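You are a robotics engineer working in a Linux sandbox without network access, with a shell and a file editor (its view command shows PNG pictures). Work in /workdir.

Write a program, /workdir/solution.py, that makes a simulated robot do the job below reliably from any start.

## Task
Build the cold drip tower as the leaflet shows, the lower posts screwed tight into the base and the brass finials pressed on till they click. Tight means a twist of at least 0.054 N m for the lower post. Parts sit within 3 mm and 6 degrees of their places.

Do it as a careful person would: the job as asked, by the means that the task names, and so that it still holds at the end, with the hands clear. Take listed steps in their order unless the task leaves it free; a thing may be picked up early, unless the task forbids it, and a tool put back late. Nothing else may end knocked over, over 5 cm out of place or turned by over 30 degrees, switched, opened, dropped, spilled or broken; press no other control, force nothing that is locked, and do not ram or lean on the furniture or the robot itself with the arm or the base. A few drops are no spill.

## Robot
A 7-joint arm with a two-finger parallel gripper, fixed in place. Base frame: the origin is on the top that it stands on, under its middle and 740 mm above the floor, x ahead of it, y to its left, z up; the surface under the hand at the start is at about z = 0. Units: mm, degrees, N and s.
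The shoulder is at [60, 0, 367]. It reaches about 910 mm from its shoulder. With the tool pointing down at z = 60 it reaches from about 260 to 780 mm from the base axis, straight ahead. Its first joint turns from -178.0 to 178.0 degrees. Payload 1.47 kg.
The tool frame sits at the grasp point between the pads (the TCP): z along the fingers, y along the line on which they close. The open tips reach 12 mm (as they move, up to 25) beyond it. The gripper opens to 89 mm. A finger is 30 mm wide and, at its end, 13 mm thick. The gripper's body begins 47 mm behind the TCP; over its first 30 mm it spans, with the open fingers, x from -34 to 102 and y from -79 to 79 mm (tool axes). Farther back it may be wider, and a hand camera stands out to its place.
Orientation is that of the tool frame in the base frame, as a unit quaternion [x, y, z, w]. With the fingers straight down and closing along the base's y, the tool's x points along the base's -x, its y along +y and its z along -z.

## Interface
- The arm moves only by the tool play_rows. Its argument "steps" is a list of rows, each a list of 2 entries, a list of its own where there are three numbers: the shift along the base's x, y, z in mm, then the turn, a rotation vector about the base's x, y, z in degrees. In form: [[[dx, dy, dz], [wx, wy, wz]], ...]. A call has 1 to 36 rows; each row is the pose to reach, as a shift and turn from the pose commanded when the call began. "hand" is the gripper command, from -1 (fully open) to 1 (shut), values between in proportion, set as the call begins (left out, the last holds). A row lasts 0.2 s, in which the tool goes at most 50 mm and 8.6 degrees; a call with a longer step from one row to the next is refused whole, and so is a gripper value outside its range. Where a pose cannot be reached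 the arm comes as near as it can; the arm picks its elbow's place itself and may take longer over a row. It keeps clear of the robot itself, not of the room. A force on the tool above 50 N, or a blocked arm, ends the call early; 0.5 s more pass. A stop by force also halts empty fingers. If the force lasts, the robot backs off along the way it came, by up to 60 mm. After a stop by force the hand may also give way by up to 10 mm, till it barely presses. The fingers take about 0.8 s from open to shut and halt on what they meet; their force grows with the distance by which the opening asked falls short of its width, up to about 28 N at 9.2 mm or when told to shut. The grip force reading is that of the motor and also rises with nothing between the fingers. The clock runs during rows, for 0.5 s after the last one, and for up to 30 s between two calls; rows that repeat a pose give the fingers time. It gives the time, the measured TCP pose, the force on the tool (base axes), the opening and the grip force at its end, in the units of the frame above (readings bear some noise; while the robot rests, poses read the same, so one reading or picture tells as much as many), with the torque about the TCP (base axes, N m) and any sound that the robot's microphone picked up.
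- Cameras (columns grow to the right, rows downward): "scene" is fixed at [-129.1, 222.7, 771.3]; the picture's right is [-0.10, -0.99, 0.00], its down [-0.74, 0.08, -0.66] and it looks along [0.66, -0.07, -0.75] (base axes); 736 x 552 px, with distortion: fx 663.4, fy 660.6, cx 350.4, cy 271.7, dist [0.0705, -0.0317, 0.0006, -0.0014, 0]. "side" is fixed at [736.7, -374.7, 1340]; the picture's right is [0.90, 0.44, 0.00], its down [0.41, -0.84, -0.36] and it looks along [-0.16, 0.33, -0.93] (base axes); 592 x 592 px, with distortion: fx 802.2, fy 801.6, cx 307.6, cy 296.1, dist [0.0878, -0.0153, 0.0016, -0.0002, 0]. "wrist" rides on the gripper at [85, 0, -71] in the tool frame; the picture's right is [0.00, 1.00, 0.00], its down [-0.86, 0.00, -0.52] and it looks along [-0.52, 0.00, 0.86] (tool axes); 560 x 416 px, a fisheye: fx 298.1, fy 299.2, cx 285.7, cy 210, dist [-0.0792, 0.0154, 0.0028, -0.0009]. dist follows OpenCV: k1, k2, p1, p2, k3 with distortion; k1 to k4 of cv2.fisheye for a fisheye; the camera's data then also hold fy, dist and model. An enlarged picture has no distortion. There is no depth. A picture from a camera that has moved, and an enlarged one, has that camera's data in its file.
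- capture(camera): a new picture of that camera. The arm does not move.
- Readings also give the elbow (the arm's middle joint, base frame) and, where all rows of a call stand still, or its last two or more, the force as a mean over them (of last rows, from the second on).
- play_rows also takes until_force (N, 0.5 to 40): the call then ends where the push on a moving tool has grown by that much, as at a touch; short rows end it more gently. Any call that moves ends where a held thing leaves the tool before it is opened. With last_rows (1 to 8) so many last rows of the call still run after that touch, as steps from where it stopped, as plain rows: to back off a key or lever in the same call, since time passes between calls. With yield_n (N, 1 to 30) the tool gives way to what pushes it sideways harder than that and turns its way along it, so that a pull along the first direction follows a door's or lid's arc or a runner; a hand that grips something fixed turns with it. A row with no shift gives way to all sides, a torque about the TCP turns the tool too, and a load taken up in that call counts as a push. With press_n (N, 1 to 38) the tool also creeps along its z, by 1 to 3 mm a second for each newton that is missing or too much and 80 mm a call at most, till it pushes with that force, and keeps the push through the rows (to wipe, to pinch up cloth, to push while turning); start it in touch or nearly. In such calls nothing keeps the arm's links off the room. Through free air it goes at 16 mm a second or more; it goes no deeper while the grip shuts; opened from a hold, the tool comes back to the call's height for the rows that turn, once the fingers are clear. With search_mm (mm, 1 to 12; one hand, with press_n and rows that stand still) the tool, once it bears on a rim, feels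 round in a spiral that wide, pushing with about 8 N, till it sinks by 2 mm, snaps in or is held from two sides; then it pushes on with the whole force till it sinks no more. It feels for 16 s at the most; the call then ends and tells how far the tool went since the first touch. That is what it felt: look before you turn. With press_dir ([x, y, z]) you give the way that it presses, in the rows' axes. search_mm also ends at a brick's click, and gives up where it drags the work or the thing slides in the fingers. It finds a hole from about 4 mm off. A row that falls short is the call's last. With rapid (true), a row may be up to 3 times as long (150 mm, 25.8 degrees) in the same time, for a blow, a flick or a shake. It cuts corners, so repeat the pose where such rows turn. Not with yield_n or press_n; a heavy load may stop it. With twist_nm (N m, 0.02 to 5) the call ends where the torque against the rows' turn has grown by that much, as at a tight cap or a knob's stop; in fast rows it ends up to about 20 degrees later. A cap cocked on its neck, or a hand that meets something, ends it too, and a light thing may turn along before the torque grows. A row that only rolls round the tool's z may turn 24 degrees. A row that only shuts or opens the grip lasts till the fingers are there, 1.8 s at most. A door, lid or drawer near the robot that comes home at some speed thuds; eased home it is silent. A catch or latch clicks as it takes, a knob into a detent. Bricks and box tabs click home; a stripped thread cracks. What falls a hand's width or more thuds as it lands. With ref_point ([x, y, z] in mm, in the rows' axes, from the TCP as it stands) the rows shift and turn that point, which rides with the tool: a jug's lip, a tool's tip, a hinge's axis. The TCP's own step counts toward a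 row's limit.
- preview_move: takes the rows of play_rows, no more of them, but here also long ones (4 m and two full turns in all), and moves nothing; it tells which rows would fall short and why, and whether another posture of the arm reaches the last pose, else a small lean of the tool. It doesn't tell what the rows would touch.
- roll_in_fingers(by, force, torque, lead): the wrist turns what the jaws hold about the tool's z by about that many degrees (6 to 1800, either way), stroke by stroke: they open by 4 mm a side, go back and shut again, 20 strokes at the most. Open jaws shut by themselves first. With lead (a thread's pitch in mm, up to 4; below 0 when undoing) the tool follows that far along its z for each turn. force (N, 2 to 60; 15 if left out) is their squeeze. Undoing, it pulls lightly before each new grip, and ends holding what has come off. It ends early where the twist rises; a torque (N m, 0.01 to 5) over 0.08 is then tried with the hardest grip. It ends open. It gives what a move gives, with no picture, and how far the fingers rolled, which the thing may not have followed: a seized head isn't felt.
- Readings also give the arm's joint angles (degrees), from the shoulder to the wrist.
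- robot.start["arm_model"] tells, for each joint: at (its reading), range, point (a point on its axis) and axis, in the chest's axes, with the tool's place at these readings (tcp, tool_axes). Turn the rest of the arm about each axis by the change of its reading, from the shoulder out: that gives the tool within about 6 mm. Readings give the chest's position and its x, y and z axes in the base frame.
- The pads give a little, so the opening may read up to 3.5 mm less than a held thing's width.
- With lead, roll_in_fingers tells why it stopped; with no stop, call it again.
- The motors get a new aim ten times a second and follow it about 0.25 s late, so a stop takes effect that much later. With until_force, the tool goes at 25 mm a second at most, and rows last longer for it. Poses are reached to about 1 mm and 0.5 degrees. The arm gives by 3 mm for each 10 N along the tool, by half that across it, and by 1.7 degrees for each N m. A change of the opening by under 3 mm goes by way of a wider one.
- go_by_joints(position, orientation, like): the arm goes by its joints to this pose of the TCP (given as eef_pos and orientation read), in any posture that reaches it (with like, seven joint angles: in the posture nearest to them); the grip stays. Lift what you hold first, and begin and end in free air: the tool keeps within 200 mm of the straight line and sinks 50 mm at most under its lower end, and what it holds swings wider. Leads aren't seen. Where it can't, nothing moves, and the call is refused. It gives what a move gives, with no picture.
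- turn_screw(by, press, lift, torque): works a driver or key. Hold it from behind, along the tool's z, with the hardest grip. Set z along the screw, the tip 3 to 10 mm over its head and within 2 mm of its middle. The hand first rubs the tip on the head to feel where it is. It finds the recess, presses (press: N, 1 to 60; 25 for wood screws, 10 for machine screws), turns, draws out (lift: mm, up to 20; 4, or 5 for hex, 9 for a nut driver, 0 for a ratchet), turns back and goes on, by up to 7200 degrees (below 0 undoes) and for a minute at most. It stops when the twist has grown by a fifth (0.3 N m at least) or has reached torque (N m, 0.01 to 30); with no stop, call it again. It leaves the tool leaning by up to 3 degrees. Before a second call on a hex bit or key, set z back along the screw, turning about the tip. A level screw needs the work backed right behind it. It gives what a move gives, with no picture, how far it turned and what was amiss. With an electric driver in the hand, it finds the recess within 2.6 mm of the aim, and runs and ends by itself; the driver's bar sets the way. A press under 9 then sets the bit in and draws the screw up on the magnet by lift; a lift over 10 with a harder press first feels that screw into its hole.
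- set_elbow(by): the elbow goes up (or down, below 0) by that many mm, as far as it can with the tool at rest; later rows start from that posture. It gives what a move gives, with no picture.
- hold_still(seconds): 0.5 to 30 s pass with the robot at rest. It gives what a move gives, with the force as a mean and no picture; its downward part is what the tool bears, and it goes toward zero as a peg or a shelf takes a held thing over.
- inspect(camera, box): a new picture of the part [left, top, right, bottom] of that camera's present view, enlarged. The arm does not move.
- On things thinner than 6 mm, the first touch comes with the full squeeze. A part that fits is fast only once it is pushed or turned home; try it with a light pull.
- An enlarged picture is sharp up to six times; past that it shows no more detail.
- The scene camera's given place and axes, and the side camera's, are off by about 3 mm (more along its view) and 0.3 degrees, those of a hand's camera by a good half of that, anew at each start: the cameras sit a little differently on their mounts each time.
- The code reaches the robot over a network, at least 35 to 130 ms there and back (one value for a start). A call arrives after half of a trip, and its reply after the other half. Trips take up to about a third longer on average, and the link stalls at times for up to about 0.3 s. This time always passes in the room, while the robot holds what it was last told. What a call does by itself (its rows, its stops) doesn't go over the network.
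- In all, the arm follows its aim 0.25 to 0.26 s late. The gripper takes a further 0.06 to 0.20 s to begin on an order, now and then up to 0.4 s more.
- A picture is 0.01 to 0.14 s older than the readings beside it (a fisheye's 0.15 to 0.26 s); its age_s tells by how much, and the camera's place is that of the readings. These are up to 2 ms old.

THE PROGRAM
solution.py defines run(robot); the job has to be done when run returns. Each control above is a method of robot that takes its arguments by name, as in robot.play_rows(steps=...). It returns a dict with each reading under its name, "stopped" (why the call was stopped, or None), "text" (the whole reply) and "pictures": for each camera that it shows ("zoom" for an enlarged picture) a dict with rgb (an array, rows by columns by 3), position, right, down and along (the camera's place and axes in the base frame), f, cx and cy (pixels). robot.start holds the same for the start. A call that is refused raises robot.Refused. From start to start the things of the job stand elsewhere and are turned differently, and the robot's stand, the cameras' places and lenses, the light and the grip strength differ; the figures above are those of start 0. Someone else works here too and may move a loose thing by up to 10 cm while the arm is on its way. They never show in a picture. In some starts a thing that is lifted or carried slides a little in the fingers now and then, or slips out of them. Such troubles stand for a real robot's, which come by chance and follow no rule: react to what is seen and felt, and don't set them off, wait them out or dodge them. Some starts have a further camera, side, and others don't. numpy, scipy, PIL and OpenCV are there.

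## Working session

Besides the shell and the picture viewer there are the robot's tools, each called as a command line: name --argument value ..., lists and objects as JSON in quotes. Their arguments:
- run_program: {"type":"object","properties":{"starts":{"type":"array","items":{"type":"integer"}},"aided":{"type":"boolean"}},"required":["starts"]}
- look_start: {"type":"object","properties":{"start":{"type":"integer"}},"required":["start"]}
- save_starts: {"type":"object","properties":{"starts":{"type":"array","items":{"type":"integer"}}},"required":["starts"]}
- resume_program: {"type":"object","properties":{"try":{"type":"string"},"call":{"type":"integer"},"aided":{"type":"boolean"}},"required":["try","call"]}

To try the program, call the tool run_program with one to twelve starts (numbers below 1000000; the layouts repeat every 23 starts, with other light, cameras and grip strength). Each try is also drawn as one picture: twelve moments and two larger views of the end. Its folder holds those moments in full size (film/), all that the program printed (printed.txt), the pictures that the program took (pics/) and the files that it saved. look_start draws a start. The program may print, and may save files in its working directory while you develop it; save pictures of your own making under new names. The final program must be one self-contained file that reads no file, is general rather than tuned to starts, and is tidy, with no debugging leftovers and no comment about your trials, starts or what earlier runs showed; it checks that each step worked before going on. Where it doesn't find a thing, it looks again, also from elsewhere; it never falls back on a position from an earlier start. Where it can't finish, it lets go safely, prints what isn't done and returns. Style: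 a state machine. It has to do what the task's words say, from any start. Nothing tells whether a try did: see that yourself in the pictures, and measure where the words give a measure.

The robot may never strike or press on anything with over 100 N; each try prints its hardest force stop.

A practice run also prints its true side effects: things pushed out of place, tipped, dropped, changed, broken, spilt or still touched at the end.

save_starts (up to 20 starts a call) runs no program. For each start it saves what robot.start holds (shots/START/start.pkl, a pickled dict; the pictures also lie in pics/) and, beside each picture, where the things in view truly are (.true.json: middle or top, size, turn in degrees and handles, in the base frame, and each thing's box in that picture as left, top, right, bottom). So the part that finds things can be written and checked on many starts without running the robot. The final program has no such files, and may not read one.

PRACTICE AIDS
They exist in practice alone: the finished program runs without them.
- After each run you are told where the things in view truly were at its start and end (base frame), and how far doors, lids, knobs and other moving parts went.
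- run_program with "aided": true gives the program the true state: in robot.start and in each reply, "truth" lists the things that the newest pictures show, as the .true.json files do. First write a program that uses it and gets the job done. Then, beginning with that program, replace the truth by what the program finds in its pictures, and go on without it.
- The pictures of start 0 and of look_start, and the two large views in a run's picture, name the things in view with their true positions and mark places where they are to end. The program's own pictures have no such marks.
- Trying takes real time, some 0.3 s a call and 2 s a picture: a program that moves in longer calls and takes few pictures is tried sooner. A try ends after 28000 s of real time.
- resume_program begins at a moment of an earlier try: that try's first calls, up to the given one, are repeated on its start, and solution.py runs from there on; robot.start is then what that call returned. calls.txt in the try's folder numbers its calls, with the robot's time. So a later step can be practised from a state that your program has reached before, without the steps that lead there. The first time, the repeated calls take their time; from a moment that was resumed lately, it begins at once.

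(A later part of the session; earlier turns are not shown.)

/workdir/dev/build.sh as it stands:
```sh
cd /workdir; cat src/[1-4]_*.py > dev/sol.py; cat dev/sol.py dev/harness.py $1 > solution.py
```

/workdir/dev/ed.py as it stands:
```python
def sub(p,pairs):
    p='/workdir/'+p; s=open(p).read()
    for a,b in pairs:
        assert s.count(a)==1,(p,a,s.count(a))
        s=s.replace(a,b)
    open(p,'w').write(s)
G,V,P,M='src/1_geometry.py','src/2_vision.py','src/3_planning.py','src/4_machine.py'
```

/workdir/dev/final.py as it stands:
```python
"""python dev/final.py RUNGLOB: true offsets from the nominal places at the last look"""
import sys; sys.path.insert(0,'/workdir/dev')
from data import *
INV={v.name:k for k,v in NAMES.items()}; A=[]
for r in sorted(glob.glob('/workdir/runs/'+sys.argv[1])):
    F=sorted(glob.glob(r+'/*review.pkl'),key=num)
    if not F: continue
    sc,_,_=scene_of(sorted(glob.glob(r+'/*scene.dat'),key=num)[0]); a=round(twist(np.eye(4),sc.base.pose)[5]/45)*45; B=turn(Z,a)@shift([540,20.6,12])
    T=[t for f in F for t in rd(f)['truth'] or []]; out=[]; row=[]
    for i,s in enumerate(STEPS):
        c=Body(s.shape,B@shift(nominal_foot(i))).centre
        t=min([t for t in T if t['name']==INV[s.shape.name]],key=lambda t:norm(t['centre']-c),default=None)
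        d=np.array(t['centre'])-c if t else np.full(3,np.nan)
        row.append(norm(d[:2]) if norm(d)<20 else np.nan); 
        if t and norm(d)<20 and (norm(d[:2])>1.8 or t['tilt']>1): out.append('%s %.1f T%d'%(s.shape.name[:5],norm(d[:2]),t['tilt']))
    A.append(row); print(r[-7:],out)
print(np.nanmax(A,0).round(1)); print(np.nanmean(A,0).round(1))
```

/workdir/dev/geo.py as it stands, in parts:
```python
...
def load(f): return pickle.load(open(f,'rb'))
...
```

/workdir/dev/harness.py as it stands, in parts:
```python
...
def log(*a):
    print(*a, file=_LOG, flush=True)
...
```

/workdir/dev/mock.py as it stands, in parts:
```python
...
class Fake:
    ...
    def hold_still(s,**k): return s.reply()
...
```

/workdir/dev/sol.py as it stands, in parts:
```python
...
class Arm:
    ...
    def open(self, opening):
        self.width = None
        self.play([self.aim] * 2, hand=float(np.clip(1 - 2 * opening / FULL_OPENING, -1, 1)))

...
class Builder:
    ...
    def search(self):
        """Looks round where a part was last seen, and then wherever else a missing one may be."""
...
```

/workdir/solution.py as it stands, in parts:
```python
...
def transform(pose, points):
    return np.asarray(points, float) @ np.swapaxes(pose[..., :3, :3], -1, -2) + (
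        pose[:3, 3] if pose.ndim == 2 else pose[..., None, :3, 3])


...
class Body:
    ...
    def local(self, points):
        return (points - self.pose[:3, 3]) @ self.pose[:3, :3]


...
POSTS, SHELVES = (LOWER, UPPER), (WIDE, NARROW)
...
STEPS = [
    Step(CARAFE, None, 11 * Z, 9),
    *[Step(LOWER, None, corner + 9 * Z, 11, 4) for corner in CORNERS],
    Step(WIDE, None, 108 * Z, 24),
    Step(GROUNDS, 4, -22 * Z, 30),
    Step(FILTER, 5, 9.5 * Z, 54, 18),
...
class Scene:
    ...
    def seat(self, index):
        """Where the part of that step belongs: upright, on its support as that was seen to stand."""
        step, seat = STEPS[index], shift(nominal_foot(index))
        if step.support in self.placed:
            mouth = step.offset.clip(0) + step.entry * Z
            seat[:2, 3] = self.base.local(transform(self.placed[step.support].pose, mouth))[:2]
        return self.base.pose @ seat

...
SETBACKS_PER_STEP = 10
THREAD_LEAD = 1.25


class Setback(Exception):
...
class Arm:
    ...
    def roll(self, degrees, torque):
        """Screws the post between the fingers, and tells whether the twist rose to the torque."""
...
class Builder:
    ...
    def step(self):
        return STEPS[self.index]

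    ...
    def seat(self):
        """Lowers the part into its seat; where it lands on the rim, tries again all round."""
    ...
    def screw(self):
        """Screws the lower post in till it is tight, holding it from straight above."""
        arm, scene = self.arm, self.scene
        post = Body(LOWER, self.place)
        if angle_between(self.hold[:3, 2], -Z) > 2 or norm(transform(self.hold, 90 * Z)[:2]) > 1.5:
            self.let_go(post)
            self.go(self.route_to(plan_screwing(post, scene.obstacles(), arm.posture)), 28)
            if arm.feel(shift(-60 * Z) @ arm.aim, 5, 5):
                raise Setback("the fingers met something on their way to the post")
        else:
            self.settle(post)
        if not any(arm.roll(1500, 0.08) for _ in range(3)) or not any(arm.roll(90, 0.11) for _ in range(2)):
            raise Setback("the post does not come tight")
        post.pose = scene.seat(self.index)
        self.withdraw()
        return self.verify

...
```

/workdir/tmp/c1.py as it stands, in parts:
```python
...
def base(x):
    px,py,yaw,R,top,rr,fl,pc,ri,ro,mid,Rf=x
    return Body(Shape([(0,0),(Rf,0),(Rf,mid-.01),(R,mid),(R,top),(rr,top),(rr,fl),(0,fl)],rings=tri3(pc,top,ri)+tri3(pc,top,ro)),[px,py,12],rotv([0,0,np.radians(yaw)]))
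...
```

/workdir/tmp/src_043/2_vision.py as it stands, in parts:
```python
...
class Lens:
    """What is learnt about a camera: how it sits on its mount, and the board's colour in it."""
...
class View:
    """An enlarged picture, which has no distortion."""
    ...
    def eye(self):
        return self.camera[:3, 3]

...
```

```bash
cd /workdir && for s in 117 131; do echo == $s; awk '{printf "%s:%s:%s ", $1, int($2), substr($4,1,4)}' runs/043_start$s/calls.txt | tr ' ' '\n' | grep -n insp | awk -F: '{printf "%s@%s ", $2, $3}'; echo; ls runs/043_start$s/pics/*.png | wc -l; done; ls runs/043_start117/pics/*.png | sed 's/.*\///' | tr '\n' ' '
```

```text
== 117
1@0 4@11 7@17 10@22 13@25 16@28 19@31 22@34 25@37 28@40 32@74 35@77 41@86 44@90 47@94 51@101 54@105 61@117 68@131 72@140 75@144 82@156 90@242 94@250 97@254 103@264 106@268 109@271 113@297 116@300 124@314 132@402 136@411 139@415 148@431 163@540 167@548 170@552 178@566 185@577 189@583 192@587 200@600 204@610 211@625 215@634 218@637 226@654 233@667 237@672 240@676 248@691 255@701 259@707 262@710 270@724 274@728 285@742 289@749 292@753 301@771 305@775 314@787 318@794 321@798 328@811 335@821 339@827 342@831 350@849 354@854 358@859 362@863 366@867 370@870 374@874 378@880 382@884 386@888 390@892 394@896 398@899 402@902 406@906 410@910 414@913 418@919 422@924 426@928 430@931 434@935 438@940 442@943 446@947 450@951 454@954 458@961 462@966 466@971 470@975 472@976 480@988 483@994 486@997 489@1000 493@1012 496@1016 502@1025 506@1030 510@1037 515@1044 520@1071 523@1074 531@1089 538@1099 542@1122 545@1125 554@1144 561@1153 566@1172 569@1175 578@1200 585@1210 590@1218 593@1223 596@1226 601@1247 604@1250 614@1276 623@1292 626@1295 629@1299 632@1304 635@1309 639@1313 644@1330 647@1334 656@1356 663@1367 667@1382 670@1385 679@1403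 686@1417 690@1436 693@1439 701@1456 708@1466 712@1474 715@1480 718@1483 721@1488 
154
== 131
1@0 4@7 7@11 10@16 13@19 16@22 19@26 22@29 25@32 28@35 32@69 35@73 42@85 49@98 53@110 56@114 63@126 71@214 75@221 78@224 85@237 96@367 100@374 103@378 106@381 110@388 113@391 121@425 125@431 128@434 137@451 146@552 150@561 153@564 161@578 168@589 172@618 175@622 183@637 190@653 194@659 197@662 205@678 212@689 216@699 219@702 229@720 232@724 235@728 239@740 242@743 250@760 257@769 260@776 263@780 271@794 278@804 282@811 285@814 294@832 301@843 305@850 308@853 315@866 322@876 327@884 330@888 338@906 342@911 346@916 350@922 354@928 358@933 362@938 366@944 370@949 374@954 378@960 382@965 386@970 390@976 394@981 398@986 402@991 406@996 410@1001 414@1006 418@1012 422@1017 426@1022 430@1027 434@1032 438@1036 442@1041 446@1046 450@1051 454@1056 458@1061 460@1065 465@1077 475@1096 478@1100 481@1103 485@1112 488@1115 497@1132 501@1137 509@1152 512@1155 515@1158 518@1163 521@1170 524@1173 527@1176 530@1179 533@1183 536@1187 540@1221 543@1225 549@1234 551@1237 556@1252 566@1269 569@1272 572@1277 577@1288 580@1292 589@1308 596@1321 601@1342 604@1346 615@1369 618@1375 621@1378 624@1382 629@1395 634@1405 639@1411 645@1436 648@1440 656@1455 663@1465 668@1485 671@1489 679@1504 686@1514 691@1525 694@1528 703@1548 710@1559 715@1581 718@1584 726@1600 733@1612 738@1631 741@1634 749@1650 756@1667 760@1700 763@1704 771@1721 778@1731 782@1738 785@1744 788@1747 791@1752 
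169
000_scene.png 000_side.png 000_wrist.png 001_zoom.png 005_zoom.png 009_zoom.png 013_zoom.png 016_zoom.png 020_zoom.png 023_zoom.png 027_zoom.png 030_zoom.png 034_zoom.png 039_zoom.png 043_zoom.png 050_zoom.png 054_zoom.png 057_zoom.png 063_zoom.png 066_zoom.png 075_zoom.png 084_zoom.png 089_zoom.png 092_zoom.png 101_zoom.png 111_zoom.png 115_zoom.png 119_zoom.png 125_zoom.png 129_zoom.png 132_zoom.png 137_zoom.png 140_zoom.png 149_zoom.png 158_zoom.png 163_zoom.png 166_zoom.png 176_zoom.png 193_zoom.png 197_zoom.png 200_zoom.png 209_zoom.png 216_zoom.png 220_zoom.png 223_zoom.png 232_zoom.png 236_zoom.png 243_zoom.png 248_zoom.png 251_zoom.png 259_zoom.png 267_zoom.png 271_zoom.png 274_zoom.png 282_zoom.png 290_zoom.png 294_zoom.png 297_zoom.png 305_zoom.png 309_zoom.png 321_zoom.png 325_zoom.png 328_zoom.png 337_zoom.png 341_zoom.png 351_zoom.png 355_zoom.png 358_zoom.png 365_zoom.png 373_zoom.png 377_zoom.png 380_zoom.png 388_zoom.png 392_zoom.png 396_zoom.png 401_zoom.png 405_zoom.png 409_zoom.png 413_zoom.png 417_zoom.png 421_zoom.png 425_zoom.png 429_zoom.png 433_zoom.png 437_zoom.png 441_zoom.png 446_zoom.png 450_zoom.png 454_zoom.png 458_zoom.png 462_zoom.png 466_zoom.png 470_zoom.png 474_zoom.png 478_zoom.png 482_zoom.png 486_zoom.png 490_zoom.png 495_zoom.png 499_zoom.png 503_zoom.png 507_zoom.png 511_zoom.png 513_zoom.png 521_zoom.png 524_zoom.png 527_zoom.png 530_zoom.png 535_zoom.png 538_zoom.png 544_zoom.png 548_zoom.png 552_zoom.png 557_zoom.png 563_zoom.png 566_zoom.png 574_zoom.png 581_zoom.png 585_zoom.png 589_zoom.png 598_zoom.png 605_zoom.png 610_zoom.png 613_zoom.png 623_zoom.png 630_zoom.png 635_zoom.png 638_zoom.png 641_zoom.png 647_zoom.png 650_zoom.png 660_zoom.png 669_zoom.png 672_zoom.png 675_zoom.png 678_zoom.png 682_zoom.png 686_zoom.png 691_zoom.png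 694_zoom.png 703_zoom.png 710_zoom.png 715_zoom.png 718_zoom.png 727_zoom.png 734_zoom.png 738_zoom.png 741_zoom.png 750_zoom.png 757_zoom.png 761_zoom.png 764_zoom.png 767_zoom.png 770_zoom.png 
```

```bash
cd /workdir && cat > tmp/ins.py <<'E'
import cv2,glob,numpy as np,json
def pics(r):
    calls=[int(l.split()[0]) for l in open(f'/workdir/runs/{r}/calls.txt') if 'inspect' in l]
    F=sorted(glob.glob(f'/workdir/runs/{r}/pics/*_zoom.png'),key=lambda x:int(x.split('/')[-1].split('_')[0]))
    assert len(F)==len(calls),(len(F),len(calls)); return dict(zip(calls,F))
def sheet(items,cols=4,size=400):
    ims=[]
    for r,c in items:
        im=cv2.resize(cv2.imread(pics(r)[c]),(size,size)); cv2.putText(im,f'{r[-3:]} {c}',(5,25),0,0.7,(0,255,255),2); ims.append(im)
    while len(ims)%cols: ims.append(ims[0]*0)
    cv2.imwrite('/workdir/tmp/m.png',np.vstack([np.hstack(ims[i:i+cols]) for i in range(0,len(ims),cols)]))
E
cd tmp && python -c "
from ins import *
sheet([('043_start117',c) for c in (342,350,354,358,410,470)]+[('043_start131',c) for c in (330,338,342,346,400+2,458)],4,420)"
```

```text
(no output)
```

View /workdir/tmp/m.png

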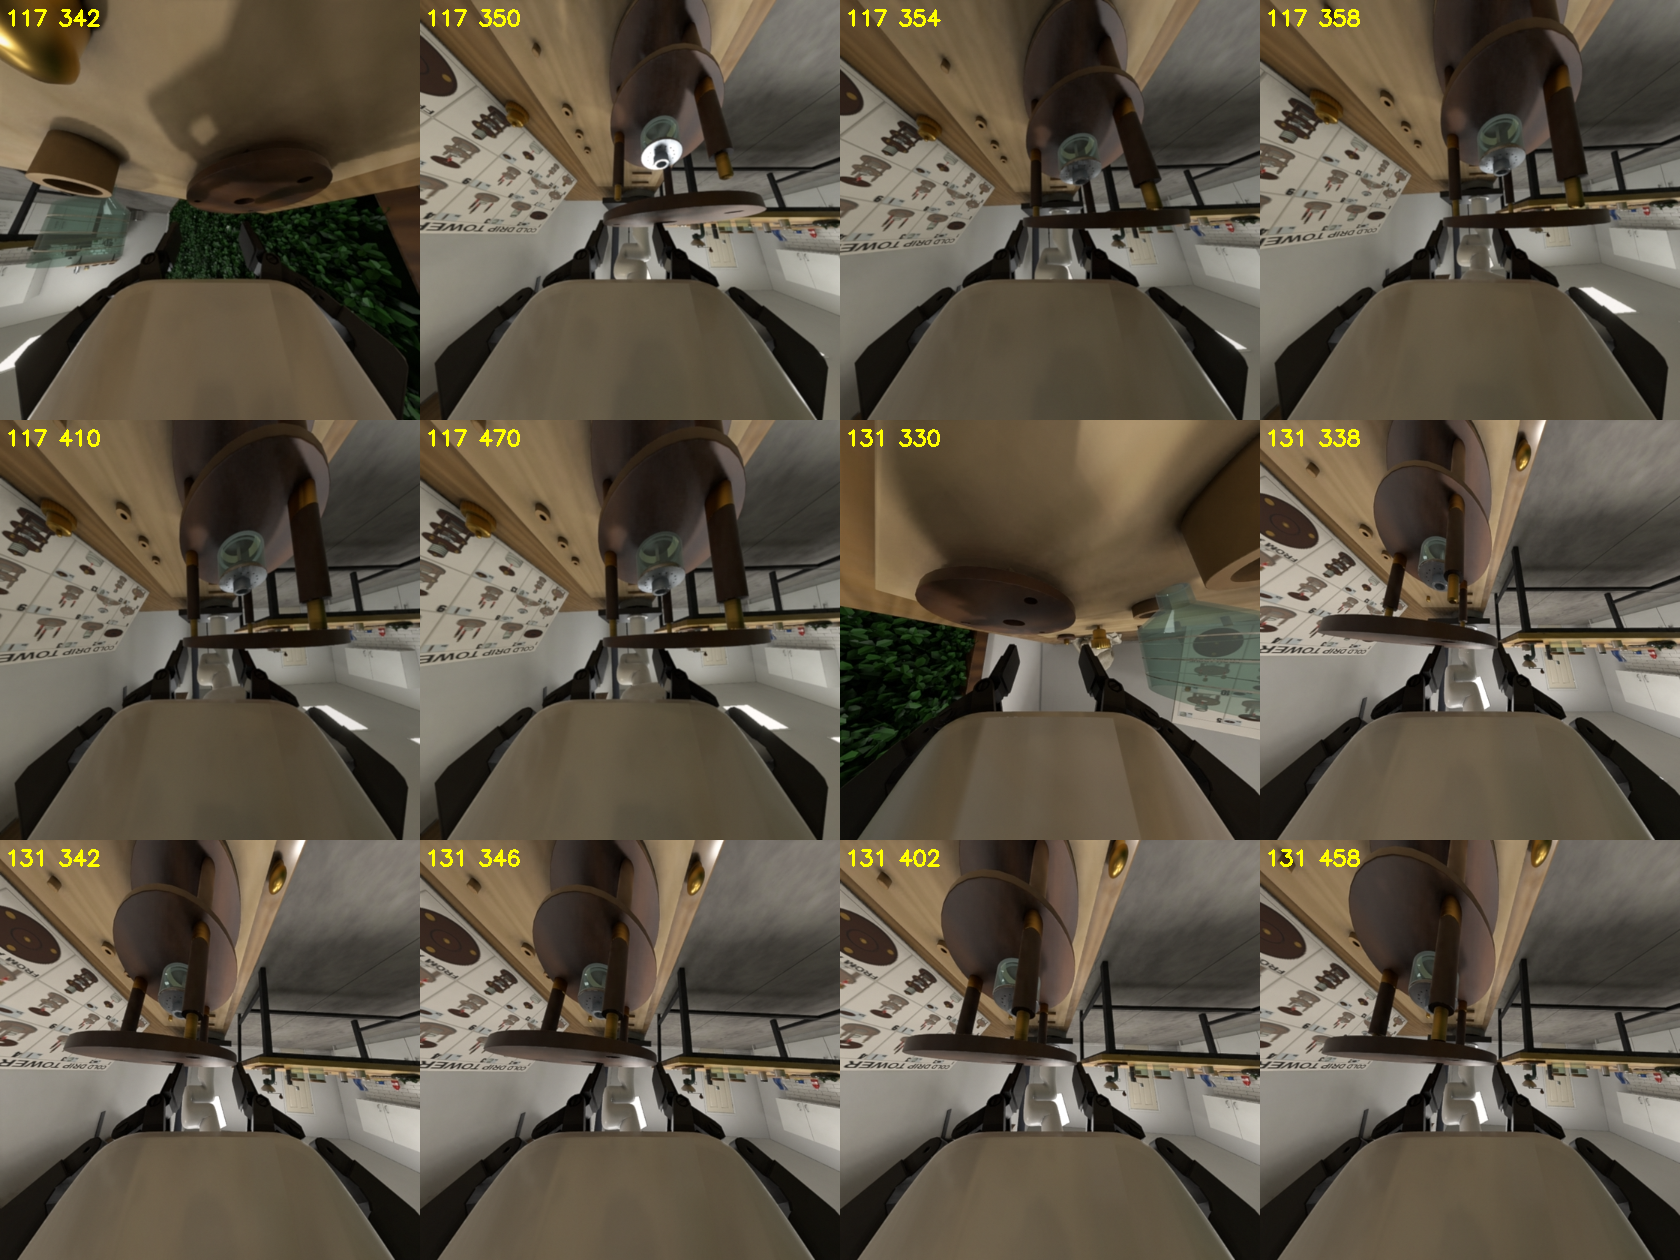

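```bash
cd /workdir && sed -n '/^def leeway_of/,/^def measure_base/p' src/2_vision.py; cat > tmp/re.py <<'E'
import sys; sys.path.insert(0,'/workdir/dev'); sys.path.insert(0,'/workdir/tmp')
from data import *
from ins import pics
import json,os
def loader(r):
    F=pics(r); lens=Lens()
    st=json.load(open(f'/workdir/runs/{r}/pics/000_wrist.json'))
    def pic(c):
        p=json.load(open(F[c][:-3]+'json')); p['rgb']=cv2.imread(F[c])[...,::-1]; return p
    A=np.column_stack([[0,1,0],[-0.8572,0,-0.515],[-0.515,0,0.8572]]); cam=np.eye(4); cam[:3,:3]=A; cam[:3,3]=[85,0,-71]
    def view(c,opening=88.9):
        p=pic(c); g=View(p,lens).given
        return p,g
    return F,lens,pic
E
python - <<'E'
import json
for f in ('000_wrist','388_zoom','392_zoom','380_zoom'): print(json.load(open(f'/workdir/runs/043_start117/pics/{f}.json')))
E
```

```text
def leeway_of(body):
    """How far a body's axis may be off: hardly at all where it stands on a flat end."""
    return 0.1 if abs(body.axis[2]) > 0.9998 else 4


def only_glimpsed(body):
    """Whether the body is of shiny brass and seems to lie askew, but has been seen only from afar."""
    return (body.shape.material == BRASS and body.axis[2] < 0.9998
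            and all(view.pixel_size(body.centre) > 0.3 for view in body.views))


def still_there(body, view, others, strictness):
    """Whether a close view shows the body where it was seen before; if so, its pose is set afresh."""
    least, leeway, matches = strictness * CLOSE_SCORE[body.shape.material], leeway_of(body), []
    for reaches in ((1.2, 0.8), (3, 1.5, 0.8)):
        fresh = Body(body.shape, body.pose)
        fit(fresh, [view], [1.5, 1.5, 1.5, leeway, leeway, 1], others, reaches)
        matches.append(Match(edge_score(fresh, [view], others), fresh))
    score, fresh = best_of(matches)
    if score < least:
        return False
    if body.shape in (*POSTS, FINIAL):
        reverse = end_for_end(fresh)
        fit(reverse, [view], [1, 1, 1, leeway, leeway, 1], others, (1.2, 0.8))
        if edge_score(reverse, [view], others) > score + 0.03:
            return False
    body.views.append(view)
    fit(fresh, body.views, [2, 2, 2, leeway, leeway, 1], others, (1.5, 0.8))
    body.pose = fresh.pose
    return edge_score(fresh, [view], others) > 0.8 * least


def find_held(shape, expected, tool, view, others):
    """The part in the fingers: about as expected, or else slid, swung or sagging between the pads."""
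    body = Body(shape, expected)
    sight = frame(body.centre, body.centre - view.eye, tool[:3, 1])
    slide(body, [view], others, (2.5, 2.5, 0), sight)
    fit(body, [view], [0.7, 0.7, 1.5, 0.2, 0.3, 0.2], others, (1.2, 0.8), sight)
    matches = [Match(edge_score(body, [view], others) + 0.1, body)]
    body.pose = shift(-transform(inv(sight), body.centre)[2] * sight[:3, 2]) @ body.pose
    pads, axes = tool @ shift(12 * Z), tool
    if shape in SHELVES:
        axes = frame(0 * Z, expected[:3, 2], tool[:3, 1])
        hinge = axes[:3, 0] @ tool[:3, :3]
        slips = [(turn(hinge, sag) @ turn(Y, swing), 0, [1, 0.5, 1, 1.5, 2, 0.1])
                 for swing in (0, -4, 4, -8, 8, -12, 12) for sag in (0, -2, 2, -4, 4, -6.5, 6.5)]
    else:
        slips = [(turn(Y, swing), drop, [3, 0.3, 3, 0.5, 6, 1.5] if swing else [0.7, 0.3, 3, 0.3, 1, 0.5])
                 for swing in (0, -8, 8, -18, 18) for drop in [*np.arange(0, min(shape.size, 42), 4), -4, -8]]
    for swing, drop, spread in slips:
        if best_of(matches).score < 0.88:
            body = Body(shape, shift(-drop * Z) @ pads @ swing @ inv(pads) @ expected)
            fit(body, [view], spread, others, (4, 2, 0.8), axes)
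            unlikeliness = 0.001 * abs(drop) + 0.005 * angle_between(body.axis, expected[:3, 2])
            matches.append(Match(edge_score(body, [view], others) - unlikeliness, body))
    return best_of(matches)


def is_seated(body, views, others):
    """Whether the views show the body in the seat where it was left; if so, its pose is set afresh."""
    fresh = Body(body.shape, body.pose)
    fit(fresh, views, [0.5, 0.5, 0.7, 0.4, 0.4, 0.5], others, (1.5, 0.8))
    seated = (edge_score(fresh, views, others) > CLOSE_SCORE[body.shape.material]
              and norm(fresh.centre - body.centre) < 2.2)
    if seated:
        body.pose = fresh.pose
    return seated


def measure_base(scene, close, wide):
{'position': [164.3, 333.0, 409.1], 'right': [-0.0007, 1.0, -0.0002], 'down': [0.8562, 0.0007, 0.5166], 'along': [0.5166, 0.0001, -0.8562], 'f': 298.1, 'cx': 285.7, 'cy': 210.0, 'fy': 299.2, 'dist': [-0.0792, 0.0154, 0.0028, -0.0009], 'model': 'fisheye', 'age_s': 0.178}
{'position': [653.0, 63.8, 265.7], 'right': [0.0033, -1.0, 0.0027], 'down': [-0.2376, 0.0019, 0.9713], 'along': [-0.9713, -0.0039, -0.2376], 'f': 130.6, 'cx': 279.8, 'cy': 279.8, 'age_s': 0.185}
{'position': [653.8, 63.1, 238.2], 'right': [0.0029, -0.9992, 0.0392], 'down': [-0.2379, 0.0374, 0.9706], 'along': [-0.9713, -0.0121, -0.2376], 'f': 130.6, 'cx': 279.8, 'cy': 279.8, 'age_s': 0.184}
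{'position': [735.0, 89.5, 71.6], 'right': [0.8635, 0.5044, -0.002], 'down': [0.1249, -0.2101, 0.9697], 'along': [0.4887, -0.8376, -0.2443], 'f': 130.6, 'cx': 279.8, 'cy': 279.8, 'age_s': 0.189}
```

```bash
cd /workdir && cat > tmp/hook.py <<'E'
def HOOK(robot):
    r = robot.hold_still(seconds=0.5); print(r['eef_pos'], r['orientation'], r['opening'], r['ft_force'])
    r = robot.capture(camera='scene')
    for t in r['truth']:
        if 'narrow' in t['name'] or 'upper' in t['name']: print({k: v for k, v in t.items() if k not in ('box', 'size')})
E
sh dev/build.sh tmp/hook.py
```

```text
(no output)
```

resume_program --try "043_start117" --call 358 --aided true

```text
start 117: the program ran to its end; ended at 866 s after 2 calls; force stops 0; side effects: dt shelf high is still touched; picture: runs/045_start117/film.png
truly, at the start (base frame, mm): upper post middle [575.0, 193.0, 62.0], turned 0.0 degrees; upper post middle [625.0, 193.0, 62.0], turned 0.0 degrees; upper post middle [675.0, 193.0, 62.0], turned 0.0 degrees; wide holed shelf middle [250.0, 11.0, 30.0], turned 0.0 degrees; narrow holed shelf middle [830.0, 11.0, 30.0], turned 0.0 degrees; small glass carafe middle [398.0, -64.0, 46.0], turned 30.0 degrees; grounds glass middle [397.0, 117.0, 43.0], turned -44.0 degrees; ceramic filter middle [205.0, 231.0, 34.0], turned 102.0 degrees; drip spreader middle [343.0, 224.0, 23.0], turned -59.0 degrees; brass drip valve middle [495.0, 310.0, 23.0], turned -170.0 degrees; water glass middle [679.0, -68.0, 55.0], turned 74.0 degrees; walnut tower lid middle [747.0, 183.0, 27.0], turned -26.0 degrees; lower post middle [405.0, 193.0, 76.0], turned 0.0 degrees; brass finial middle [441.0, 33.0, 24.0], turned 87.0 degrees; lower post middle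 [455.0, 193.0, 76.0], turned 0.0 degrees; brass finial middle [702.0, 59.0, 24.0], turned -45.0 degrees
truly, at the end (base frame, mm): upper post middle [538.0, 78.0, 178.0], turned -11.0 degrees; upper post middle [489.0, -9.0, 178.0], turned -17.0 degrees; upper post middle [590.0, -8.0, 178.0], turned -60.0 degrees; wide holed shelf middle [540.0, 20.0, 124.0], turned 0.0 degrees; narrow holed shelf middle [537.0, 20.0, 214.0], turned -118.0 degrees; small glass carafe middle [540.0, 21.0, 57.0], turned 27.0 degrees; grounds glass middle [540.0, 20.0, 130.0], turned -84.0 degrees; ceramic filter middle [540.0, 21.0, 130.0], turned 55.0 degrees; drip spreader middle [540.0, 20.0, 166.0], turned -116.0 degrees; brass drip valve middle [495.0, 310.0, 23.0], turned -170.0 degrees; water glass middle [679.0, -68.0, 55.0], turned 74.0 degrees; walnut tower lid middle [747.0, 183.0, 27.0], turned -26.0 degrees; lower post middle [490.0, -8.0, 83.0], turned 13.0 degrees; brass finial middle [441.0, 33.0, 24.0], turned 87.0 degrees; lower post middle [590.0, -8.0, 83.0], turned -57.0 degrees; brass finial middle [702.0, 59.0, 24.0], turned -45.0 degrees
[543.8, 63.1, 236.4] [0.89, -0.011, -0.454, 0.029] 58.1 [0.5, 0.7, 0.2]
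{'name': 'upper post', 'centre': [538.0, 78.0, 178.0], 'yaw': -11.0, 'tilt': 3, 'foot_top_z': [128.0, 229.0]}
{'name': 'upper post', 'centre': [489.0, -9.0, 178.0], 'yaw': -17.0, 'tilt': 1, 'foot_top_z': [128.0, 229.0]}
{'name': 'upper post', 'centre': [590.0, -8.0, 178.0], 'yaw': -60.0, 'tilt': 1, 'foot_top_z': [128.0, 229.0]}
{'name': 'narrow holed shelf', 'centre': [537.0, 20.0, 214.0], 'yaw': -118.0, 'tilt': 2, 'foot_top_z': [207.0, 221.0]}
sim 866 real 6 cpu 2
```

```bash
cd /workdir && python - <<'E'
import glob,re,collections
tot=collections.Counter()
for f in sorted(glob.glob('runs/0[2-4]*/log.txt')):
    L=[l for l in open(f) if 'roll_in_fingers' in l and "'torque': 0.11" in l]
    if not L: continue
    s=''.join('T' if 'rose to the torque' in l else '-' for l in L)
    rolled=[re.search(r'rolled: (-?[\d.]+)',l).group(1) for l in L]
    tot.update(s)
    if '-' in s: print(f.split('/')[1],s,rolled)
print(tot)
for f in sorted(glob.glob('runs/04[03]*/calls.txt')): print(f.split('/')[1],sum('roll_in' in l for l in open(f)),end='; ')
E
echo; grep -h roll_in runs/044_start131/log.txt | cut -c1-330 | head -5; grep -il "crack" runs/*/log.txt runs/*/printed.txt | head
```

```text
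044_start131 -TT-T ['90.0', '63.0', '2.0', '90.0', '2.0']
Counter({'T': 170, '-': 2})
040_start100 7; 040_start101 7; 040_start102 7; 040_start103 7; 040_start104 7; 040_start105 7; 040_start106 7; 040_start107 7; 040_start108 0; 040_start109 7; 040_start110 7; 040_start111 7; 043_start112 7; 043_start113 7; 043_start114 6; 043_start115 7; 043_start116 6; 043_start117 7; 043_start118 7; 043_start119 6; 043_start120 6; 043_start121 7; 043_start122 8; 043_start131 10; 
   96 257 roll_in_fingers {'by': 1500, 'torque': 0.08, 'force': 15, 'lead': np.float64(1.25)} [539.8, 78.5, 115.4] o 22.6 F [-0.4, 0.2, 0.5] q [34, 26, -25, 125, 21, 33, 113] fingers rolled: 1041.0 ; strokes: 8 ; stopped: the twist at the wrist rose to the torque asked for
   97 288 roll_in_fingers {'by': 90, 'torque': 0.11, 'force': 15, 'lead': np.float64(1.25)} [540.2, 78.9, 115.7] o 22.6 F [0.1, 0.3, -0.4] q [44, 29, -35, 124, 29, 34, 159] fingers rolled: 90.0 ; strokes: 4
   98 316 roll_in_fingers {'by': 90, 'torque': 0.11, 'force': 15, 'lead': np.float64(1.25)} [540.1, 79.0, 114.8] o 22.6 F [1.1, -0.2, -0.4] q [38, 27, -28, 124, 24, 33, 132] fingers rolled: 63.0 ; strokes: 3 ; stopped: the twist at the wrist rose to the torque asked for
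   119 429 roll_in_fingers {'by': 1500, 'torque': 0.08, 'force': 15, 'lead': np.float64(1.25)} [489.6, -9.3, 115.0] o 22.8 F [0.6, 0.2, -0.5] q [28, 18, -28, 137, 19, 28, 106] fingers rolled: 1051.0 ; strokes: 8 ; stopped: the twist at the wrist rose to the torque asked for
   120 440 roll_in_fingers {'by': 90, 'torque': 0.11, 'force': 15, 'lead': np.float64(1.25)} [489.2, -9.4, 114.8] o 22.8 F [-0.1, 0.3, -0.3] q [30, 19, -30, 137, 21, 28, 116] fingers rolled: 2.0 ; strokes: 2 ; stopped: the twist at the wrist rose to the torque asked for
```

```bash
cd /workdir && OMP_NUM_THREADS=1 timeout 500 python dev/final.py '03[3-9]*' | tail -50
```

```text
start44 []
start45 []
start46 []
start47 ['filte 1.8 T0', 'sprea 2.4 T0']
start51 []
start53 []
start55 []
start57 []
start58 []
start60 ['lid 1.8 T0']
start54 []
start62 ['sprea 1.9 T0']
start63 []
start68 []
start77 []
start82 []
start70 []
start71 ['water 2.1 T0']
start72 ['filte 2.1 T0', 'water 1.9 T0']
start73 []
start74 []
start75 ['sprea 1.9 T0', 'lid 1.8 T0']
start76 []
[1.3 1.2 1.3 1.4 1.2 1.6 2.1 2.4 1.3 1.4 0.9 1.4 1.2 1.4 0.9 1.8 2.1 1.8]
[0.7 0.6 0.6 0.6 0.7 0.9 1.  1.3 0.7 0.7 0.6 0.7 0.6 0.8 0.6 1.  1.2 1.3]
```

```bash
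cd /workdir && python - <<'E'
import sys; sys.path.insert(0,'dev')
from ed import *
sub(V,[('''        """Where the part of that step belongs: upright, on its support as that was seen to stand."""
''','''        """Where the part of that step belongs: upright, on its support as that was seen to stand.

        On the tower's axis it keeps to the inner side of its play, so that offsets do not add up.
        """
'''),('''            seat[:2, 3] = self.base.local(transform(self.placed[step.support].pose, mouth))[:2]
''','''            seen = self.base.local(transform(self.placed[step.support].pose, mouth))[:2]
            play = 0 if STEPS[step.support].shape in POSTS else 0.4
            seat[:2, 3] = seen - play * seen / max(norm(seen), 0.8)
''')])
sub(M,[('''        if not any(arm.roll(1500, 0.08) for _ in range(3)) or not any(arm.roll(90, 0.11) for _ in range(2)):
''','''        home = any(arm.roll(1500, 0.08) for _ in range(3))
        if not home or not any(arm.roll(90, torque) for torque in TIGHTENING_TORQUES):
'''),('''THREAD_LEAD = 1.25
''','''THREAD_LEAD = 1.25
TIGHTENING_TORQUES = (0.11, 0.11, 0.1, 0.09)  # tried in turn: each is well over what counts as tight
''')])
E
diff -r src tmp/src_043; export OMP_NUM_THREADS=1; sh dev/build.sh; (timeout 280 python dev/mock.py 9 2>&1 | tail -3 | cut -c1-420); cat src/[1-4]_*.py > solution.py; cp -r src tmp/src_046; python -m pyflakes solution.py 2>&1 | head -3; tail -3 solution.py
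```

```text
diff -r src/2_vision.py tmp/src_043/2_vision.py
661,664c661
<         """Where the part of that step belongs: upright, on its support as that was seen to stand.
< 
<         On the tower's axis it keeps to the inner side of its play, so that offsets do not add up.
<         """
---
>         """Where the part of that step belongs: upright, on its support as that was seen to stand."""
668,670c665
<             seen = self.base.local(transform(self.placed[step.support].pose, mouth))[:2]
<             play = 0 if STEPS[step.support].shape in POSTS else 0.4
<             seat[:2, 3] = seen - play * seen / max(norm(seen), 0.8)
---
>             seat[:2, 3] = self.base.local(transform(self.placed[step.support].pose, mouth))[:2]
diff -r src/4_machine.py tmp/src_043/4_machine.py
16d15
< TIGHTENING_TORQUES = (0.11, 0.11, 0.1, 0.09)  # tried in turn: each is well over what counts as tight
492,493c491
<         home = any(arm.roll(1500, 0.08) for _ in range(3))
<         if not home or not any(arm.roll(90, torque) for torque in TIGHTENING_TORQUES):
---
>         if not any(arm.roll(1500, 0.08) for _ in range(3)) or not any(arm.roll(90, 0.11) for _ in range(2)):
The tower is built.
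9 cara L0 c0.4; lowe L0 c0.2; lowe L0 c0.3; lowe L0 c0.4; wide L0 c0.6; grou L0 c0.6; filt L30 c4.2; spre L-15 c3.0; uppe L0 c0.2; uppe L0 c0.4; uppe L0 c0.5; narr L-45 c5.6; fini L0 c2.5; fini L15 c2.7; fini L-15 c2.8; valv L0 c2.8; wate L0 c0.5; lid L60 c6.4;  | arm gaps {17: (24, 'release', 'rows', [-103.0, 163.0, 500.0]), None: (16, 'review', 'joints', [653.0, -66.0, 682.0])} | placed 18 sim 803 calls 263 pics 76
python3.13: No module named pyflakes

def run(robot):
    Builder(robot).run()
```

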